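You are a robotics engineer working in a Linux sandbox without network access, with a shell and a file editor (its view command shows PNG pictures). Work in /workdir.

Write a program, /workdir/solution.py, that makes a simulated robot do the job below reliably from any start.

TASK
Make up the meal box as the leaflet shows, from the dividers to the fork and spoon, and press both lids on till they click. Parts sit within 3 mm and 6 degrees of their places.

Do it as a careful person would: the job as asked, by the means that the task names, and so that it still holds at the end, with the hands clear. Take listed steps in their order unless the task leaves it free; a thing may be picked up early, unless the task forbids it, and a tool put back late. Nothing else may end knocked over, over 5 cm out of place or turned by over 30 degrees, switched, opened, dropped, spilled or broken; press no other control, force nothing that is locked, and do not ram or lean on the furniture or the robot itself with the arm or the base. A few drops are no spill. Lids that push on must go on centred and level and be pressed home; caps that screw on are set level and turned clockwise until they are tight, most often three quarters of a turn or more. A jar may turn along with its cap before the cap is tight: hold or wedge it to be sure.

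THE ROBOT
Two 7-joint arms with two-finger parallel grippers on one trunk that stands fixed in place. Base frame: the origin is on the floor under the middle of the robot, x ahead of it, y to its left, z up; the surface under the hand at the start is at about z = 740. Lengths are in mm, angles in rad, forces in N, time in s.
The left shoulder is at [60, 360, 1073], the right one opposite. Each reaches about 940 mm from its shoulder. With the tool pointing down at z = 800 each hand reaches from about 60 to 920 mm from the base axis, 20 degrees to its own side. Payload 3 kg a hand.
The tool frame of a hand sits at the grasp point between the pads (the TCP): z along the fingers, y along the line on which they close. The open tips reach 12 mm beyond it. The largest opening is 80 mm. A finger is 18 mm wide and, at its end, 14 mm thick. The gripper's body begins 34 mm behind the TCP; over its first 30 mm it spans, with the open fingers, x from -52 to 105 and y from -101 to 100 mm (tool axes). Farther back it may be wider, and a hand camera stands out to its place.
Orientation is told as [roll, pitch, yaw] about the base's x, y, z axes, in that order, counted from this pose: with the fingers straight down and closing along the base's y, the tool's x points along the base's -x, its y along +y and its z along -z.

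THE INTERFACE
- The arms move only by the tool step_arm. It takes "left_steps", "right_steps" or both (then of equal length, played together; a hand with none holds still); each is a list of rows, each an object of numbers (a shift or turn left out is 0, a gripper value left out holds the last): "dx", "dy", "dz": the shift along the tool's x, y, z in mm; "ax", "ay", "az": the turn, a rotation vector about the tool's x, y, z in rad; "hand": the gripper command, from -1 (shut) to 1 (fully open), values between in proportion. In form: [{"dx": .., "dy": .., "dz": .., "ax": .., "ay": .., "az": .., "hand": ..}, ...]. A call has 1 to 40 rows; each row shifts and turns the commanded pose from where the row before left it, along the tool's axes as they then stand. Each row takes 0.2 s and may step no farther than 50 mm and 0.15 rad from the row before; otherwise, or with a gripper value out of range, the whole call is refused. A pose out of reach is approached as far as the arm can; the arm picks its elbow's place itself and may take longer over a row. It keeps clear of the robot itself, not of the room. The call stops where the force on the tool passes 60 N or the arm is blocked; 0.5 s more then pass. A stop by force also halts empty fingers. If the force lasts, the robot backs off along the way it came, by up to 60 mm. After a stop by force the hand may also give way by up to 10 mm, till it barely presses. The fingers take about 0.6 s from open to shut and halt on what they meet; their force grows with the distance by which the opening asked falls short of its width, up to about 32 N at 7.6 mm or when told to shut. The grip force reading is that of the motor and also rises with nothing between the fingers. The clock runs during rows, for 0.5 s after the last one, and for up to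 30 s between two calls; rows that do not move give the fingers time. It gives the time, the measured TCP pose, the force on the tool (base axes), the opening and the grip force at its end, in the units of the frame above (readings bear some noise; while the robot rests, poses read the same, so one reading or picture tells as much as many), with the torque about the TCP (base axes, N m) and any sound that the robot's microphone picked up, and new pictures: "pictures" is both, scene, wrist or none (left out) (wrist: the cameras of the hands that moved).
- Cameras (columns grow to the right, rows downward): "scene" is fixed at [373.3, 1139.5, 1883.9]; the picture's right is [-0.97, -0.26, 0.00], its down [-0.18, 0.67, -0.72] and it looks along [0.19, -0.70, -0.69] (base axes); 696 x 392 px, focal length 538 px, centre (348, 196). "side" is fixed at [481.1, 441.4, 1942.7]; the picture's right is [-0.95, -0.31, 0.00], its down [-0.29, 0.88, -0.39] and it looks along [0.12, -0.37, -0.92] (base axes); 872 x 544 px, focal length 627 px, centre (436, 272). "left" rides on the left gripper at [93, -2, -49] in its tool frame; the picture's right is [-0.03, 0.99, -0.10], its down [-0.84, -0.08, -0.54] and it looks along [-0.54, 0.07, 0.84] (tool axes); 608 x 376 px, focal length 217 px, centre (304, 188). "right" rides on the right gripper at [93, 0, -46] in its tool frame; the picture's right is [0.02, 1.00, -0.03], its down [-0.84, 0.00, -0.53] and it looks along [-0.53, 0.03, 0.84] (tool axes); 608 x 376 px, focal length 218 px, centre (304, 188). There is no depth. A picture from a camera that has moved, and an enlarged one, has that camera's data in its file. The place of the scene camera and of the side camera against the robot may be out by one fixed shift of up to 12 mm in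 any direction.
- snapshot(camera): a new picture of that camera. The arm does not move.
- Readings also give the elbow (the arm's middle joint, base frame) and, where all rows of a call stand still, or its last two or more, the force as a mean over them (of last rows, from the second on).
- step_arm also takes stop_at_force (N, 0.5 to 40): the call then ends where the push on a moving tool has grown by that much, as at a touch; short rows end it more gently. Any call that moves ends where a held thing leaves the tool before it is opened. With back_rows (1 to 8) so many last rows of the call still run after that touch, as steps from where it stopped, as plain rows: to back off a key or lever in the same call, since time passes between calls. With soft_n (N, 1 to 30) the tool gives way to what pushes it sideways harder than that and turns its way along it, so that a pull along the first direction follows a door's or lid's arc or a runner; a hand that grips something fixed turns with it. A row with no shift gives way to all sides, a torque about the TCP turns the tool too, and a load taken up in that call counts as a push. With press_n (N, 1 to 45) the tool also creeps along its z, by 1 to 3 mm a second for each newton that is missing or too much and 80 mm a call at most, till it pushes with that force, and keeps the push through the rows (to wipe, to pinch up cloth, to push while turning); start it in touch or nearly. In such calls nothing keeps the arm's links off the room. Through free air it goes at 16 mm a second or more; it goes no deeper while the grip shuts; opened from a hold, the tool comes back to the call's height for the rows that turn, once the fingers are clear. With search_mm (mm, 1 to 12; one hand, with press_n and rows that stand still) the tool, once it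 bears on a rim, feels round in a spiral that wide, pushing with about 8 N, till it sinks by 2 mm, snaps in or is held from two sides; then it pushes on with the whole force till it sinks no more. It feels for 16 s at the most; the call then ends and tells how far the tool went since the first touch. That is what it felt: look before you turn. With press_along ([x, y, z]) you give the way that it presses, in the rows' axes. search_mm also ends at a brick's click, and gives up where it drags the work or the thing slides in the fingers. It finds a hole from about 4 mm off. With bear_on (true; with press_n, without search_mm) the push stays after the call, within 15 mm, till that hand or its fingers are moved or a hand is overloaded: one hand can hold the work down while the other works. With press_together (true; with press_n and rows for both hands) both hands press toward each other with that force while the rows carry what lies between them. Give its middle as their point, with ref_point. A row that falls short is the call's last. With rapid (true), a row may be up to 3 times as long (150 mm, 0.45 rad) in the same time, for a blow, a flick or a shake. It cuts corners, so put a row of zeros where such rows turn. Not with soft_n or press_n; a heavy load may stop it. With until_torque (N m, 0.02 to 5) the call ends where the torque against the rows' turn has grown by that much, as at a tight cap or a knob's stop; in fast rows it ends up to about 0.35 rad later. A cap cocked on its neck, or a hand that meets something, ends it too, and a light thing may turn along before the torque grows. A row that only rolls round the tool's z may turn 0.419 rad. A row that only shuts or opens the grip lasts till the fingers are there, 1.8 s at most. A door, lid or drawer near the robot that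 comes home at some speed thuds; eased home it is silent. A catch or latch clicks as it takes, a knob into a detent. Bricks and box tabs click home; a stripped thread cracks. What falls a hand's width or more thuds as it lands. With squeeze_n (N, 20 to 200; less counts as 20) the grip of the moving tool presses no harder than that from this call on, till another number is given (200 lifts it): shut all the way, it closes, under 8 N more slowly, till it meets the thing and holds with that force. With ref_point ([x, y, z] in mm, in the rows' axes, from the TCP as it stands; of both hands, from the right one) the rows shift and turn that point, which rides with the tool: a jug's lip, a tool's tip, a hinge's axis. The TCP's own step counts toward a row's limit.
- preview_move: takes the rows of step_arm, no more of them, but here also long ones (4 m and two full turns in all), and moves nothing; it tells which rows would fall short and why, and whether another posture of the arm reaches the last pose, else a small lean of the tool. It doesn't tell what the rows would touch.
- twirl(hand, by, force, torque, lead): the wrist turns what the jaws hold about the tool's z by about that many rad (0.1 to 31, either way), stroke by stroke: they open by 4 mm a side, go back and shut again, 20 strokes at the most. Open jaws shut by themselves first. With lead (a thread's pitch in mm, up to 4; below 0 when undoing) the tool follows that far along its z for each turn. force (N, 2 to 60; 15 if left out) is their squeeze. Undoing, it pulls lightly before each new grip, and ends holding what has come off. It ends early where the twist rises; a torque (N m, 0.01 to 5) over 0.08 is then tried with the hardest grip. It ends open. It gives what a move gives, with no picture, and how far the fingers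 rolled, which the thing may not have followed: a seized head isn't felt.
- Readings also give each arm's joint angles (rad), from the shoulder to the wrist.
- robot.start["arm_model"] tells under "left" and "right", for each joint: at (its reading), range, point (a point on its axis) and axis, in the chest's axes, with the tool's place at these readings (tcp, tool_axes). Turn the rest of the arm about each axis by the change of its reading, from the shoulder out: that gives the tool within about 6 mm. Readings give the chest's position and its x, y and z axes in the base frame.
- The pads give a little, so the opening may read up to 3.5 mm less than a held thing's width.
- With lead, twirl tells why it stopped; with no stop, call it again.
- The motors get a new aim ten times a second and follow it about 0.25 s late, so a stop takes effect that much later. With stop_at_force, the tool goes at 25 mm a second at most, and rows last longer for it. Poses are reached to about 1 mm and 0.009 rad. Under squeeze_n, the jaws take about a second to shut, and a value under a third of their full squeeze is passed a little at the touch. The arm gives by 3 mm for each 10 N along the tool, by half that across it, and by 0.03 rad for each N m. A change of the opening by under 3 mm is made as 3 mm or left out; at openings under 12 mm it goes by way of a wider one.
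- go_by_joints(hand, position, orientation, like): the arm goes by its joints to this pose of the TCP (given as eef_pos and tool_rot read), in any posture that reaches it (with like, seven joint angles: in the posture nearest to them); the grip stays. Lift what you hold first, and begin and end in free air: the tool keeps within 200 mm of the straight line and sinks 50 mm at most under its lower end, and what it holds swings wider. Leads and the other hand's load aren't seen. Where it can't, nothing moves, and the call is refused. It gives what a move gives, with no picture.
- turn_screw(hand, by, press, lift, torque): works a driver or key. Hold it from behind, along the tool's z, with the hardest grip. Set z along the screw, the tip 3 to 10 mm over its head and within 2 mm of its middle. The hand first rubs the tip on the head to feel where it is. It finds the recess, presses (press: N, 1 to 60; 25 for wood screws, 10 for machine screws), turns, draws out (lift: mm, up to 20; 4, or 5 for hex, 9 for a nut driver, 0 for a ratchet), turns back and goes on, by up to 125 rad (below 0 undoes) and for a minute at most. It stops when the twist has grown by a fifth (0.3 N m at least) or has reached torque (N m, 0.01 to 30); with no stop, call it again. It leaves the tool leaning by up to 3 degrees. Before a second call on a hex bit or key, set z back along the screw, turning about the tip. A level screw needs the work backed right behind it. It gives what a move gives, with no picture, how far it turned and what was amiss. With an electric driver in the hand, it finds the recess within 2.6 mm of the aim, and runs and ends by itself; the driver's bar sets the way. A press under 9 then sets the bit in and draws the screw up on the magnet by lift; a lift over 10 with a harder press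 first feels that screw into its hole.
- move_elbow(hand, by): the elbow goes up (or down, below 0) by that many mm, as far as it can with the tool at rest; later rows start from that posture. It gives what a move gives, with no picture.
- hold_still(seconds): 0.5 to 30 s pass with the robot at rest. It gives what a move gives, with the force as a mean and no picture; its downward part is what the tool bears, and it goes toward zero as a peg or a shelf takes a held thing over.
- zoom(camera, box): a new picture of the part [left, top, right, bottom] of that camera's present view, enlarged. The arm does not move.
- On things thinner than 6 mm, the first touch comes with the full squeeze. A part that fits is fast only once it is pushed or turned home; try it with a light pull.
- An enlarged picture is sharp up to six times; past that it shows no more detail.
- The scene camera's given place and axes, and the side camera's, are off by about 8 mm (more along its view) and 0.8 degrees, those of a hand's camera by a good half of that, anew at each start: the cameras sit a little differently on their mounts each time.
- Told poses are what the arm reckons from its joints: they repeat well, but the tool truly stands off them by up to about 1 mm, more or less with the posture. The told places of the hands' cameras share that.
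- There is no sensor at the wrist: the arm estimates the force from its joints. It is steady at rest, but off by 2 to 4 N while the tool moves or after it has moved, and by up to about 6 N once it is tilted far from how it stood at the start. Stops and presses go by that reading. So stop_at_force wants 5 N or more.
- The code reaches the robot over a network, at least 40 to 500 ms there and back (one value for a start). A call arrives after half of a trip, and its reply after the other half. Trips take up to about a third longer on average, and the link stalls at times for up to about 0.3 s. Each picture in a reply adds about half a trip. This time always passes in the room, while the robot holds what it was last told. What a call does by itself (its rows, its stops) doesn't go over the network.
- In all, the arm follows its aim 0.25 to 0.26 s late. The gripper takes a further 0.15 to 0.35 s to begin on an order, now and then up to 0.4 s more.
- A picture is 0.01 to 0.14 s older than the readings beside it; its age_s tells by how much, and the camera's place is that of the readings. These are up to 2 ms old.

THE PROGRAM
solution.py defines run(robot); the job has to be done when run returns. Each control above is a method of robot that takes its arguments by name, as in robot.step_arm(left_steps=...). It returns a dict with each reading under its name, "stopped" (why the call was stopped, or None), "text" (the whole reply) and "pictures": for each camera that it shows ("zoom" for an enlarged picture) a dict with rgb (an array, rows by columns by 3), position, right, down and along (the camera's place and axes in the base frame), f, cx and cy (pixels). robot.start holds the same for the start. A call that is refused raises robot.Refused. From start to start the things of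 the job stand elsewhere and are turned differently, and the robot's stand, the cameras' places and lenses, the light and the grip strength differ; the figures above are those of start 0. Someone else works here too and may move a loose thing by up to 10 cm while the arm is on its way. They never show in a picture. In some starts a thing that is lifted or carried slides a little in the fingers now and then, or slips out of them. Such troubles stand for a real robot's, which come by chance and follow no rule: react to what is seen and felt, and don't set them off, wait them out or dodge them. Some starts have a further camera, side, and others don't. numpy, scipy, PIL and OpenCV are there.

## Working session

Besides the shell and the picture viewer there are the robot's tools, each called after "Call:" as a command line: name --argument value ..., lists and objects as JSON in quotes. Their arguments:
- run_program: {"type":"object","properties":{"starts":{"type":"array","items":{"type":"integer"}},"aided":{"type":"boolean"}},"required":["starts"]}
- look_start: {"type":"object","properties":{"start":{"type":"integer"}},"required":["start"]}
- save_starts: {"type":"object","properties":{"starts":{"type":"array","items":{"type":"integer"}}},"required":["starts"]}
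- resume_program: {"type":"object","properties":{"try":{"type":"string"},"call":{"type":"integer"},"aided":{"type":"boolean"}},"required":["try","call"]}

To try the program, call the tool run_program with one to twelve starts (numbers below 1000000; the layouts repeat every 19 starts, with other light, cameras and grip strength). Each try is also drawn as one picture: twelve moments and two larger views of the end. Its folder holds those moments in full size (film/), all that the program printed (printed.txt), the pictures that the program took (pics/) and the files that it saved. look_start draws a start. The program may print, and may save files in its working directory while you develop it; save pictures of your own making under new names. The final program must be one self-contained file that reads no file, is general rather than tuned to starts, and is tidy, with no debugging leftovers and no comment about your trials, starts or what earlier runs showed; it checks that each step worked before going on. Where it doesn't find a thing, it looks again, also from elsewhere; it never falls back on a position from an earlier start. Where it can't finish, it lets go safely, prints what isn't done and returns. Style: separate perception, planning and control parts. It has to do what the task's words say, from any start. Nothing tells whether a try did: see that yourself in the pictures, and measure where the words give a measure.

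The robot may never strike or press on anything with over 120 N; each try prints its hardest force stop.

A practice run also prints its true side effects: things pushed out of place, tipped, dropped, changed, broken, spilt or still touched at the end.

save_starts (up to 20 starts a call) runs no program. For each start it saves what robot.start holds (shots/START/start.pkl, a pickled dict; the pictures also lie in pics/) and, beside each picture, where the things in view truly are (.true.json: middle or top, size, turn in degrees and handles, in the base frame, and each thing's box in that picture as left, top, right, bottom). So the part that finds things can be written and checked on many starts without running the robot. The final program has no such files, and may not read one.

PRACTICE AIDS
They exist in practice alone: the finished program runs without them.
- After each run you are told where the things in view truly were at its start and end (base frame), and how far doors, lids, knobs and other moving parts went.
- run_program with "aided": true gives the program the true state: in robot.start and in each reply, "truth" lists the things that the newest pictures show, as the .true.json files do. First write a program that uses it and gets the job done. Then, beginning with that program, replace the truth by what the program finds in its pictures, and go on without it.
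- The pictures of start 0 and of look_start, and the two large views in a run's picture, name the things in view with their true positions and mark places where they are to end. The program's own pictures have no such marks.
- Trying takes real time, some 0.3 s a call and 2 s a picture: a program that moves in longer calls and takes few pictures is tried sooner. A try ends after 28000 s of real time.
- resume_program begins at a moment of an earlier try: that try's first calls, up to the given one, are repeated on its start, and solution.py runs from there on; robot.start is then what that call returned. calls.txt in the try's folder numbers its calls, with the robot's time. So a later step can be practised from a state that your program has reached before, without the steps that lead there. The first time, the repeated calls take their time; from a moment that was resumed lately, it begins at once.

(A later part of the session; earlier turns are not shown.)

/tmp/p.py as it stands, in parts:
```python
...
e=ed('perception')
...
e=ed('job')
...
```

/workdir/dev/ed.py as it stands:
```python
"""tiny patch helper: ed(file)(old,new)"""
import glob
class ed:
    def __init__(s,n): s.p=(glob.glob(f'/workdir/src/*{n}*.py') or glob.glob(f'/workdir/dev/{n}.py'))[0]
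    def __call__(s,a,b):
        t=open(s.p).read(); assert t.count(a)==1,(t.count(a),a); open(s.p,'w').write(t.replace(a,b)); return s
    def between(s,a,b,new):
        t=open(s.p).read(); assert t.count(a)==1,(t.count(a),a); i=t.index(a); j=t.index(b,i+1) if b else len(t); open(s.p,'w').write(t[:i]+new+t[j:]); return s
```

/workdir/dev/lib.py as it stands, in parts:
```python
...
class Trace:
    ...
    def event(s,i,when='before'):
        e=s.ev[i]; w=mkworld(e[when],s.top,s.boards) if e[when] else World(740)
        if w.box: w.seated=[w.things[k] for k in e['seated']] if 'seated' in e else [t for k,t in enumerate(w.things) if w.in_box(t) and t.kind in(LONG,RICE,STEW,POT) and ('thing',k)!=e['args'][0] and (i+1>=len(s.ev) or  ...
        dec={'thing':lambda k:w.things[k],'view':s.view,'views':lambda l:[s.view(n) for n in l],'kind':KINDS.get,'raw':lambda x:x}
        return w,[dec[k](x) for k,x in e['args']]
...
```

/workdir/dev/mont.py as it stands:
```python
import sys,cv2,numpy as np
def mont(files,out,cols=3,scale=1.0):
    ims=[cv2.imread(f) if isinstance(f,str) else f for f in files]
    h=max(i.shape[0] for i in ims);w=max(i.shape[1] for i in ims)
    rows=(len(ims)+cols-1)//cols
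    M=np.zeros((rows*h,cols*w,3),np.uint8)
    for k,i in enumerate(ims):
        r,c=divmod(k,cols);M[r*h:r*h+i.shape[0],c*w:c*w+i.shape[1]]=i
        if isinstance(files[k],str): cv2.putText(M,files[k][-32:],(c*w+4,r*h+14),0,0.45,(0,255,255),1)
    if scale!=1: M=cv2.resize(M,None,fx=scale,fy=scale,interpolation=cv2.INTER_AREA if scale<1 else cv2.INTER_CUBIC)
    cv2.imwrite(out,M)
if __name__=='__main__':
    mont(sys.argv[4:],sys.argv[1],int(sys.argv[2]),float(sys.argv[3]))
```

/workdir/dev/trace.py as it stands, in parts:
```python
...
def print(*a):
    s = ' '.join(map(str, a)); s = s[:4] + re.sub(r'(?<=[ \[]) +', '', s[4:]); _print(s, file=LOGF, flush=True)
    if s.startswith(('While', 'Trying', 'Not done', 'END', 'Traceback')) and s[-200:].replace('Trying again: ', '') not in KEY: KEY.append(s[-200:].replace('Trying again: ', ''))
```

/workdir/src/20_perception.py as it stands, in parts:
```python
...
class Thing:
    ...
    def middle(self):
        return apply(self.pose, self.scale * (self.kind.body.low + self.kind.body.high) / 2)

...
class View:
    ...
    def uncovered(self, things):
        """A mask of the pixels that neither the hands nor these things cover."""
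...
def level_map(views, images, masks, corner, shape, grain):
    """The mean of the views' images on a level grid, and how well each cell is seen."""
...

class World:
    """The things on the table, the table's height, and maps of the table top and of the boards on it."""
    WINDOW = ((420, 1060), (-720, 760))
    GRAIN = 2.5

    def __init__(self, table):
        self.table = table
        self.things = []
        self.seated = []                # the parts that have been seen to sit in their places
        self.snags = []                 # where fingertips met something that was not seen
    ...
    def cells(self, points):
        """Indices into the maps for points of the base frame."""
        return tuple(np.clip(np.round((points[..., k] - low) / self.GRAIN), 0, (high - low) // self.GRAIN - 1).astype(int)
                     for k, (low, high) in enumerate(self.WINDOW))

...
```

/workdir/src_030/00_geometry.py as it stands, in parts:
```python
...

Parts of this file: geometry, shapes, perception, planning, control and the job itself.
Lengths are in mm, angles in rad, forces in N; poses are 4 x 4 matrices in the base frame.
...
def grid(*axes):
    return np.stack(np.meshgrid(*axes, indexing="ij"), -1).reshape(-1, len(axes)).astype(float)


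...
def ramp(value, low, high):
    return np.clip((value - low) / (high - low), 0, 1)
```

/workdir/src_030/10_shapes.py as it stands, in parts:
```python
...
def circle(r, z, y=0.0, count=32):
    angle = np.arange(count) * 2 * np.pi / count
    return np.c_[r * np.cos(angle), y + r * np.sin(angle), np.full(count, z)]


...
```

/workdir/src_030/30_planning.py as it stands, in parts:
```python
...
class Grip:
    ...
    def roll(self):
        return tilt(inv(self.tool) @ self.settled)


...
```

View /workdir/view/a.png

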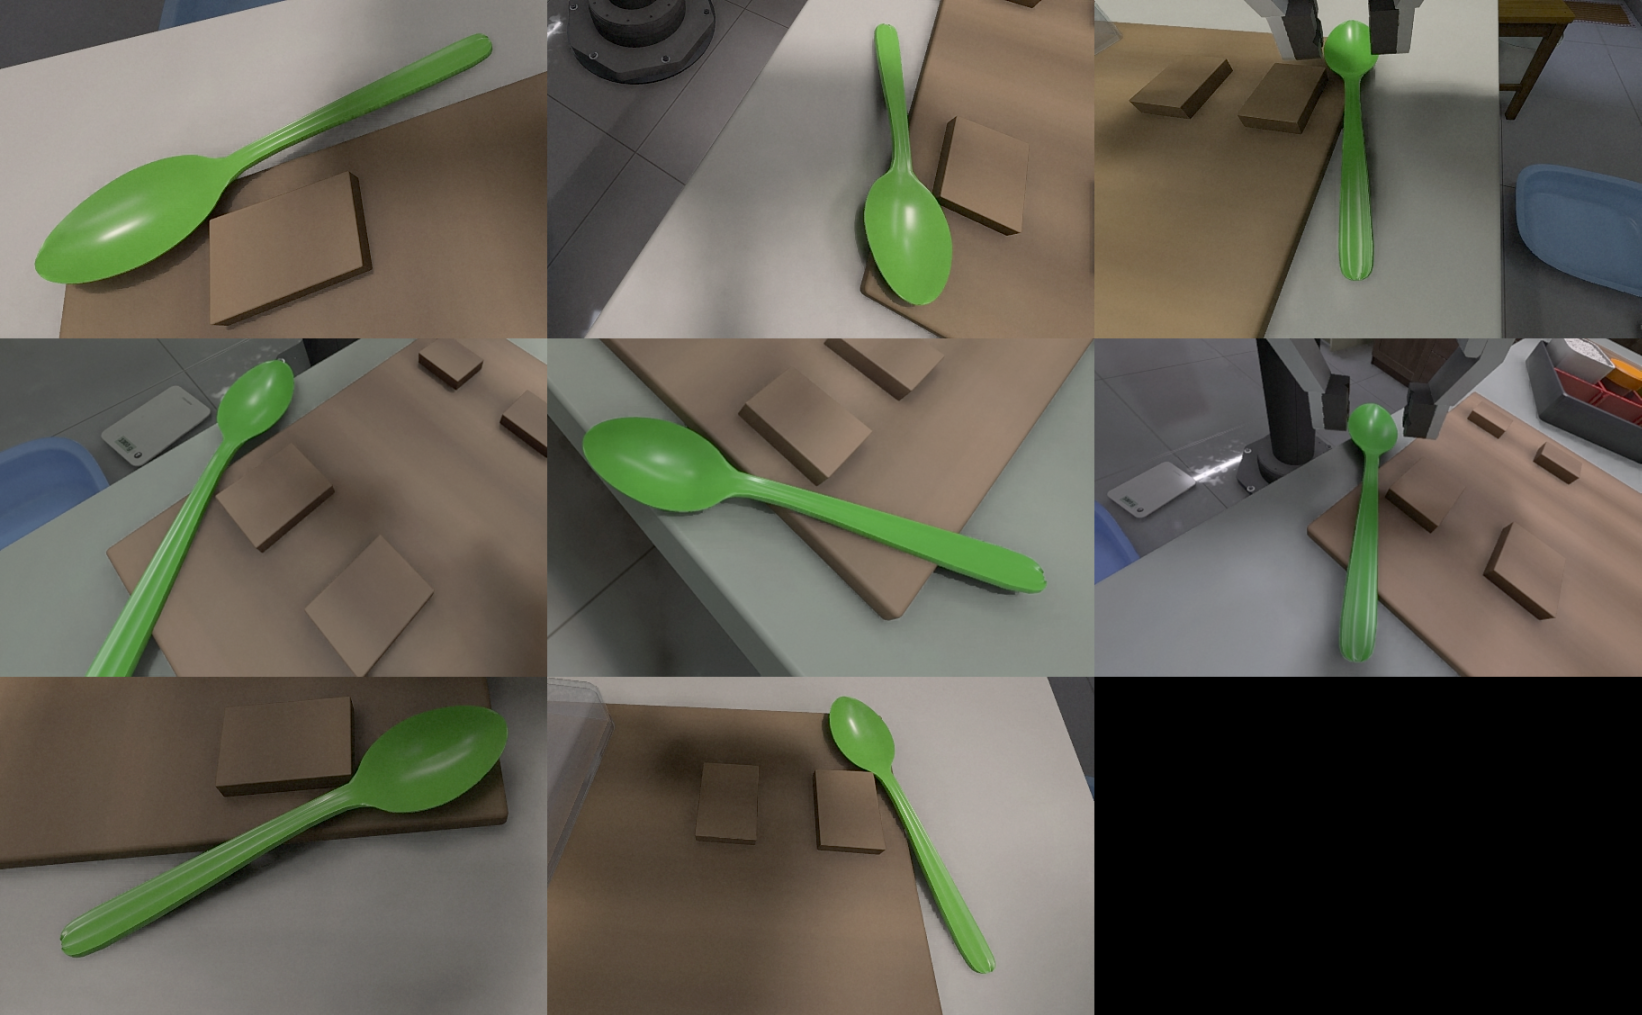

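```bash
cd /workdir/dev; cat > tops.py <<'EOF'
from lib import *
def rect(views,corner,shape,grain,things=()):
    masks=[v.uncovered(things) for v in views]
    return np.stack([level_map(views,[v.rgb[...,c].astype(np.float32) for v in views],masks,corner,shape,grain)[0] for c in (2,1,0)],-1)
if __name__=='__main__':
  ims=[]
  for s in (40,51,52,53,54,56,57,58,59,60):
    t=Trace(f'030_start{s}')
    for kind in ('fork','spoon'):
        ids=[i for i,e in enumerate(t.ev) if e['name']=='measure' and e['before'][e['args'][0][1]][0]==kind]
        if not ids: continue
        w,(th,vs)=t.event(ids[0],'after')
        im=rect(vs,np.r_[th.middle[:2]-100,w.table+18.5],(300,300),2/3)
        im=(255*(im/255)**.7).astype(np.uint8)[::-1,::-1].copy(); cv2.putText(im,f'{s} {w.scale:.3f}',(5,20),0,.6,(0,255,255),2); ims.append(im)
  while len(ims)%6: ims.append(ims[0]*0)
  cv2.imwrite('/workdir/view/a.png',np.vstack([np.hstack(ims[i:i+6]) for i in range(0,len(ims),6)]))
EOF
python3 tops.py
```

```text
(no output)
```

View /workdir/view/a.png

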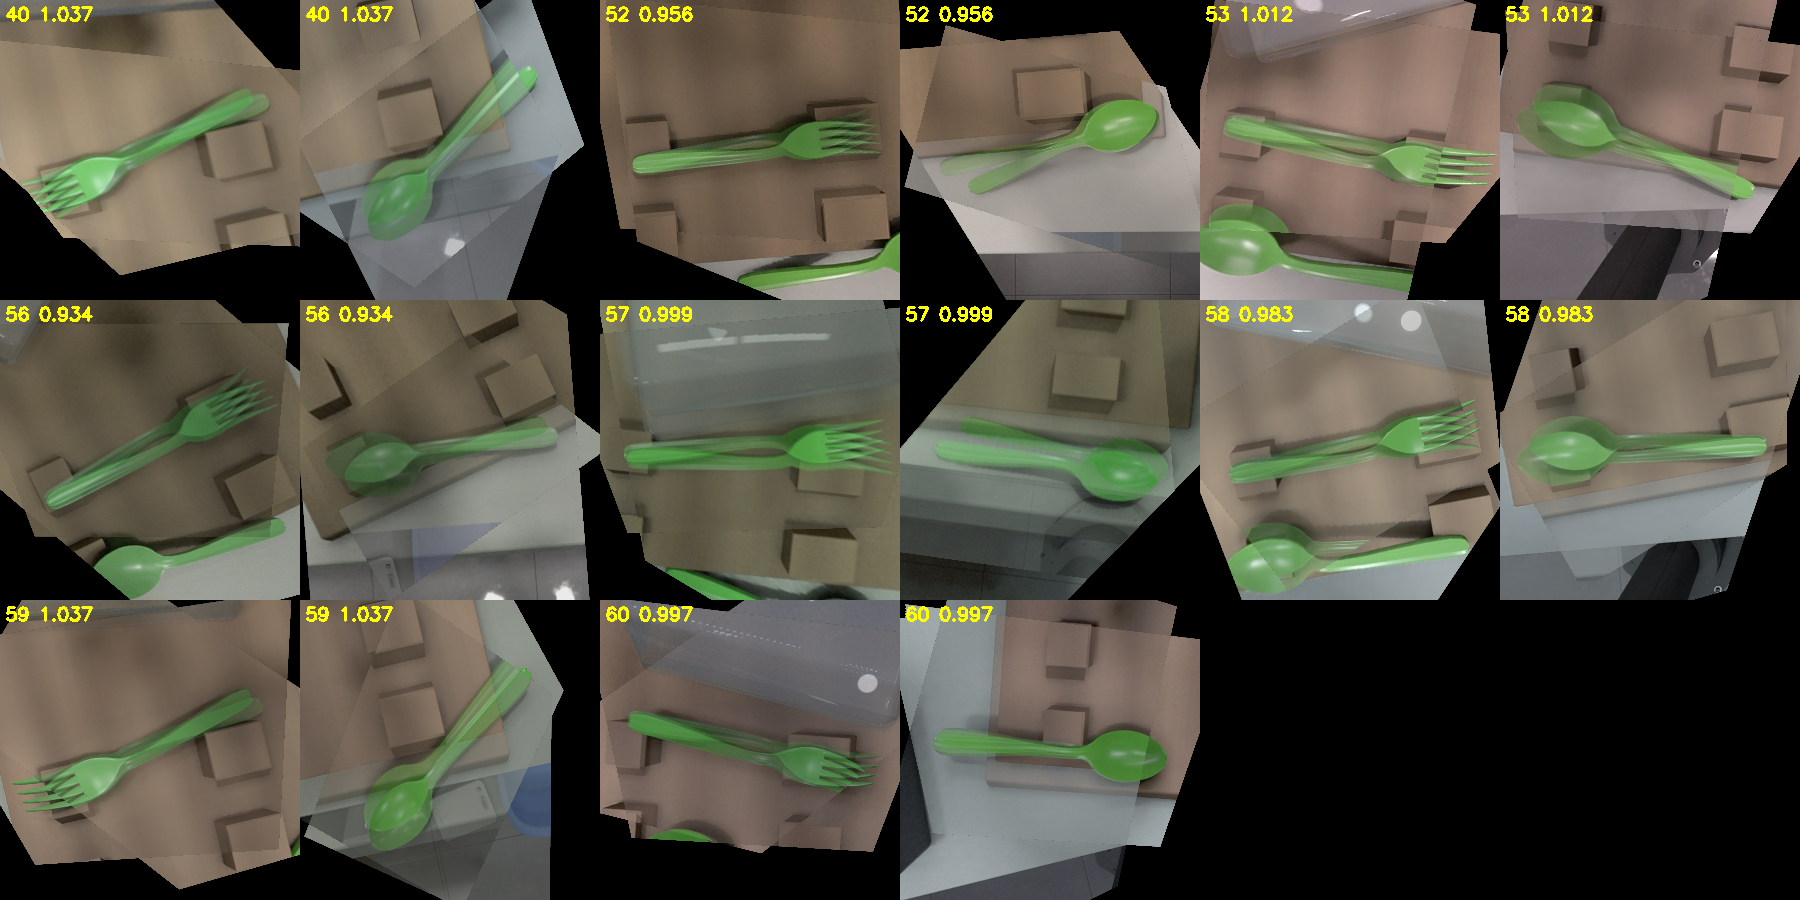

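```bash
cd /workdir/dev; grep -n "boards\|BOARD_Z" ../src/*.py | cut -c1-170; python3 - <<'EOF'
from ed import ed
e=ed('perception')
e('''class World:
''','''def find_oblongs(pictures, sizes, least=0.6):
    """The corners of like-turned oblongs whose sides show in level pictures, each given as brightness and where it is seen."""
    seen = np.array([cv2.erode(np.uint8(weight > 0), np.ones((5, 5))) for _, weight in pictures])
    slopes = seen * [(cv2.Sobel(light, -1, 1, 0) + 1j * cv2.Sobel(light, -1, 0, 1)) / 8 for light, _ in pictures]
    heading = np.angle((ramp(abs(slopes), 0.03, 0.06) * np.exp(4j * np.angle(slopes))).sum()) / 4
    slopes, shape = slopes * np.exp(-1j * heading), seen.shape[:0:-1]
    squaring = cv2.getRotationMatrix2D((shape[0] / 2, shape[1] / 2), np.degrees(heading), 1)
    sides = []
    for across, along in ((slopes.real, slopes.imag), (slopes.imag, slopes.real)):
        edges = sum(cv2.dilate(layer, np.ones((2, 2))) for layer in ramp(abs(across) - abs(along), 0.008, 0.025))
        edges = cv2.warpAffine((edges + 0.0035) / (seen.sum(0) + 0.01), squaring, shape).clip(0, 1)
        sides.append(edges)
    best, spans = np.zeros(shape[::-1]), np.zeros((*shape[::-1], 2))
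    for x, y in itertools.product(sizes, repeat=2):
        upright, level = cv2.blur(sides[0], (1, 2 * y + 1)), cv2.blur(sides[1], (2 * x + 1, 1))
        score = (np.roll(upright, x, 1) * np.roll(upright, -x, 1) * np.roll(level, y, 0) * np.roll(level, -y, 0)) ** 0.25
        spans[score > best] = x, y
        best = np.maximum(best, score)
    found = []
    while best.max() > least:
        row, column = np.unravel_index(best.argmax(), best.shape)
        corners = (column, row) + spans[row, column] * [(1, 1), (1, -1), (-1, -1), (-1, 1)]
        found.append((best.max(), cv2.transform(corners[None], cv2.invertAffineTransform(squaring))[0, :, ::-1]))
        cv2.circle(best, (int(column), int(row)), int(1.5 * max(sizes)), 0, -1)
    return found


class World:
''')
EOF
cat > rests.py <<'EOF'
from lib import *
from tops import rect
ims=[]
for d in sys.argv[1:]:
    t=Trace(d.replace('_','_start'))
    for kind in ('fork','spoon'):
        ids=[i for i,e in enumerate(t.ev) if e['name']=='measure' and e['before'][e['args'][0][1]][0]==kind]
        if not ids: continue
        w,(th,vs)=t.event(ids[0],'after'); corner=np.r_[th.middle[:2]-130,w.table+18.5]; t0=time.time()
        pics=[level_map([v],[np.log(cv2.GaussianBlur(v.rgb.mean(2,dtype=np.float32),(0,0),1)+8)],[v.uncovered(w.things)],corner,(260,260),1) for v in vs]
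        F=find_oblongs(pics,range(11,25),0.35); dt=time.time()-t0
        im=rect(vs,corner,(260,260),1); im=(255*(im/255)**.7).astype(np.uint8)
        for s,c in F: cv2.polylines(im,[c[:,::-1].round().astype(np.int32)],True,(0,255,255) if s>.6 else (0,0,255) if s>.5 else (255,0,0))
        im=im[::-1,::-1].copy(); cv2.putText(im,d+' '+' '.join(f'{100*s:.0f}' for s,_ in F),(5,15),0,.45,(0,255,255),1); ims.append(im)
print(dt)
while len(ims)%6: ims.append(ims[0]*0)
cv2.imwrite('/workdir/view/a.png',np.vstack([np.hstack(ims[i:i+6]) for i in range(0,len(ims),6)]))
EOF
python3 rests.py 030_{40,52,53,56,57,58,59,60,43,46} 028_{41,42}
```

```text
../src/10_shapes.py:113:BOARD_Z = 9.5
../src/20_perception.py:453:    """The things on the table, the table's height, and maps of the table top and of the boards on it."""
../src/20_perception.py:463:        self.top = self.boards = np.zeros([int((high - low) / self.GRAIN) for low, high in self.WINDOW], np.uint8)
../src/20_perception.py:510:        self.boards = np.zeros(shape, np.uint8)
../src/20_perception.py:511:        wood = cv2.morphologyEx(np.uint8(from_above("board", BOARD_Z) > 0.5) & self.top, cv2.MORPH_OPEN, np.ones((3, 3)))
../src/20_perception.py:514:                cv2.fillConvexPoly(self.boards, cv2.convexHull(patch), 1)
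../src/20_perception.py:522:        return self.table + BOARD_Z * self.boards[self.cells(points)]
../src/20_perception.py:526:        heights = [FLOOR * self.scale] if self.in_box(thing) else [0, BOARD_Z]
../src/30_planning.py:324:    free = world.top & (1 - world.boards)
0.12894582748413086/workdir/src/20_perception.py:467: RuntimeWarning: invalid value encountered in power
  score = (np.roll(upright, x, 1) * np.roll(upright, -x, 1) * np.roll(level, y, 0) * np.roll(level, -y, 0)) ** 0.25
```

View /workdir/view/a.png

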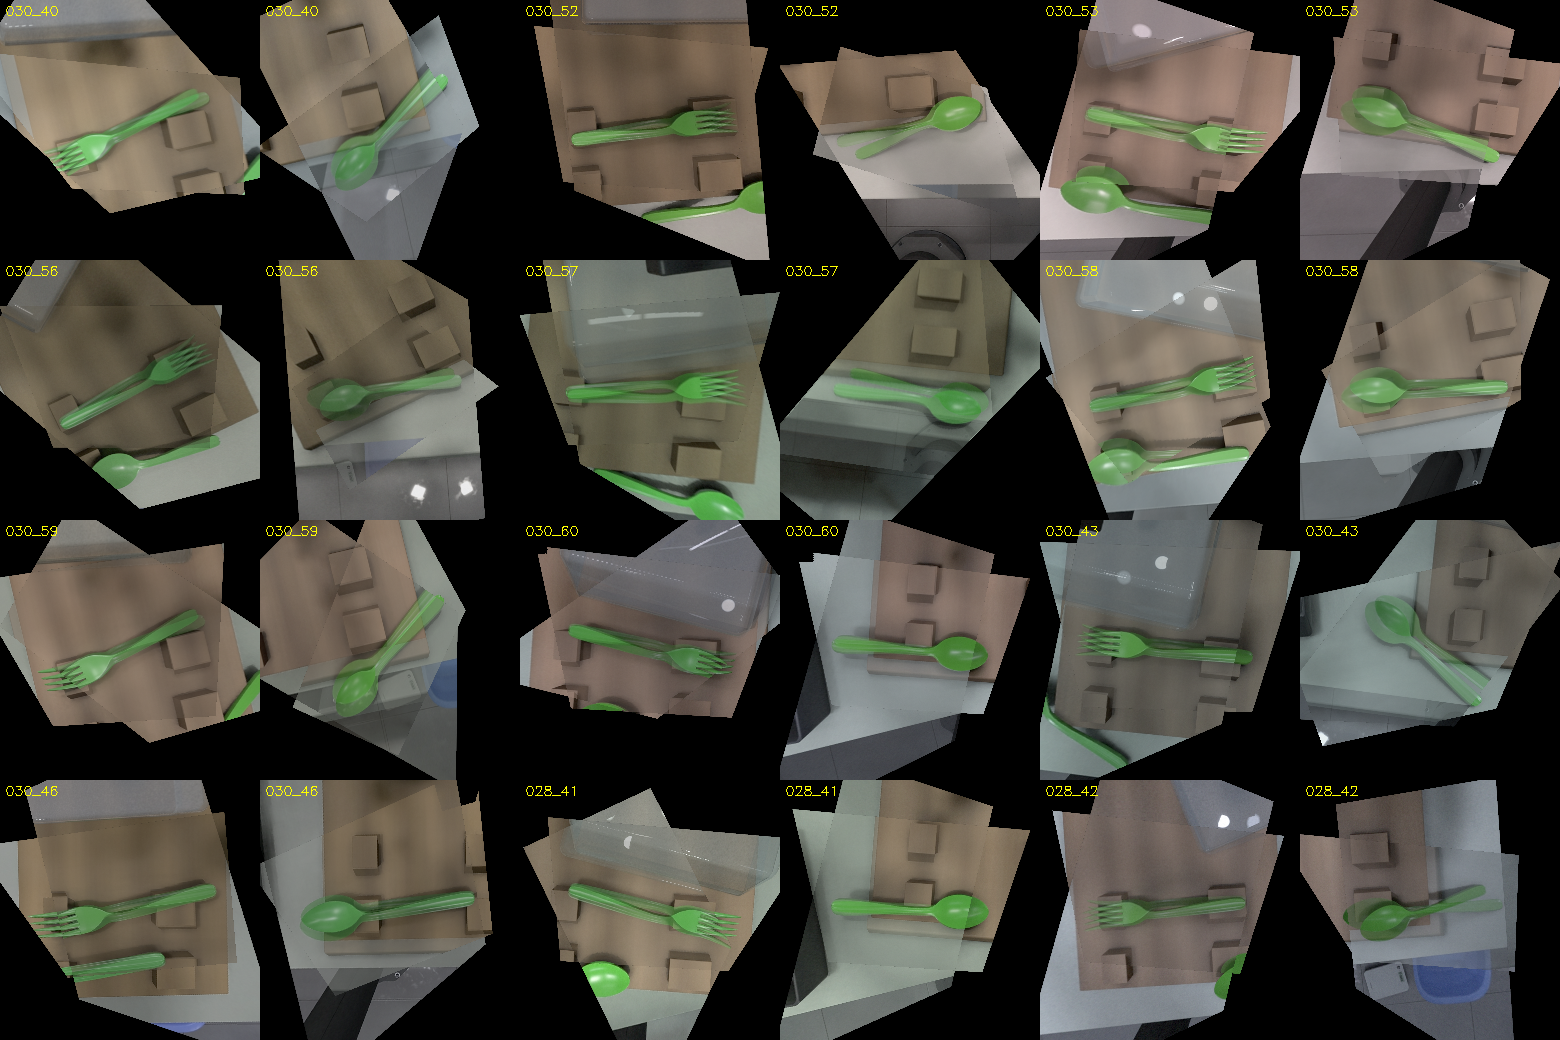

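```bash
cd /workdir/dev; python3 - <<'EOF'
from ed import ed
e=ed('perception')
e('''        edges = cv2.warpAffine((edges + 0.0035) / (seen.sum(0) + 0.01), squaring, shape).clip(0, 1)
        sides.append(edges)
''','''        sides.append(cv2.warpAffine((edges + 0.0035) / (seen.sum(0) + 0.01), squaring, shape).clip(0.05, 1))
''')
EOF
python3 rests.py 030_{40,52,53,56,57,58,59,60,43,46} 028_{41,42}
```

```text
0.12075376510620117
```

View /workdir/view/a.png

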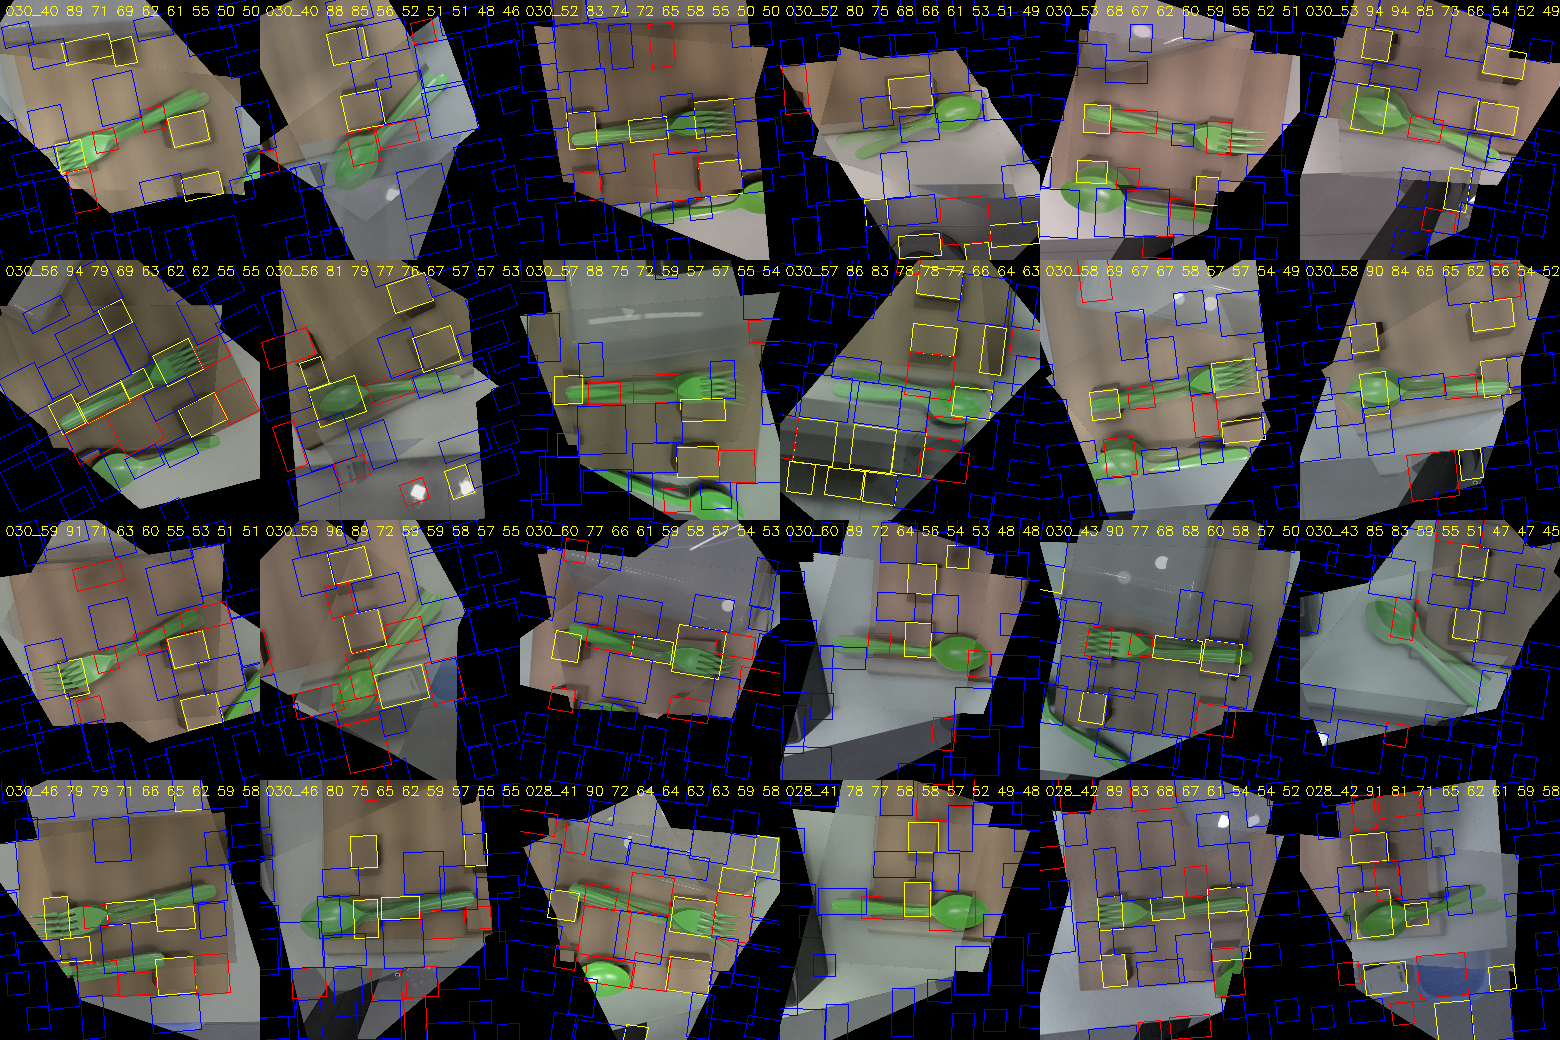

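```bash
cd /workdir/dev; python3 - <<'EOF'
from ed import ed
e=ed('perception')
e('0.008, 0.025','0.02, 0.045')
e=ed('rests')
e("F=find_oblongs(pics,range(11,25),0.35)","on=w.boards[w.cells(corner+grid(range(260),range(260),[0]))].reshape(260,260); pics=[(a,b*on) for a,b in pics]; F=find_oblongs(pics,range(12,25),0.45)")
e("s>.6 else (0,0,255) if s>.5","s>.58 else (0,0,255) if s>.51")
EOF
python3 rests.py 030_{40,52,53,56,57,58,59,60,43,46} 028_{41,42}
```

```text
0.1001429557800293
```

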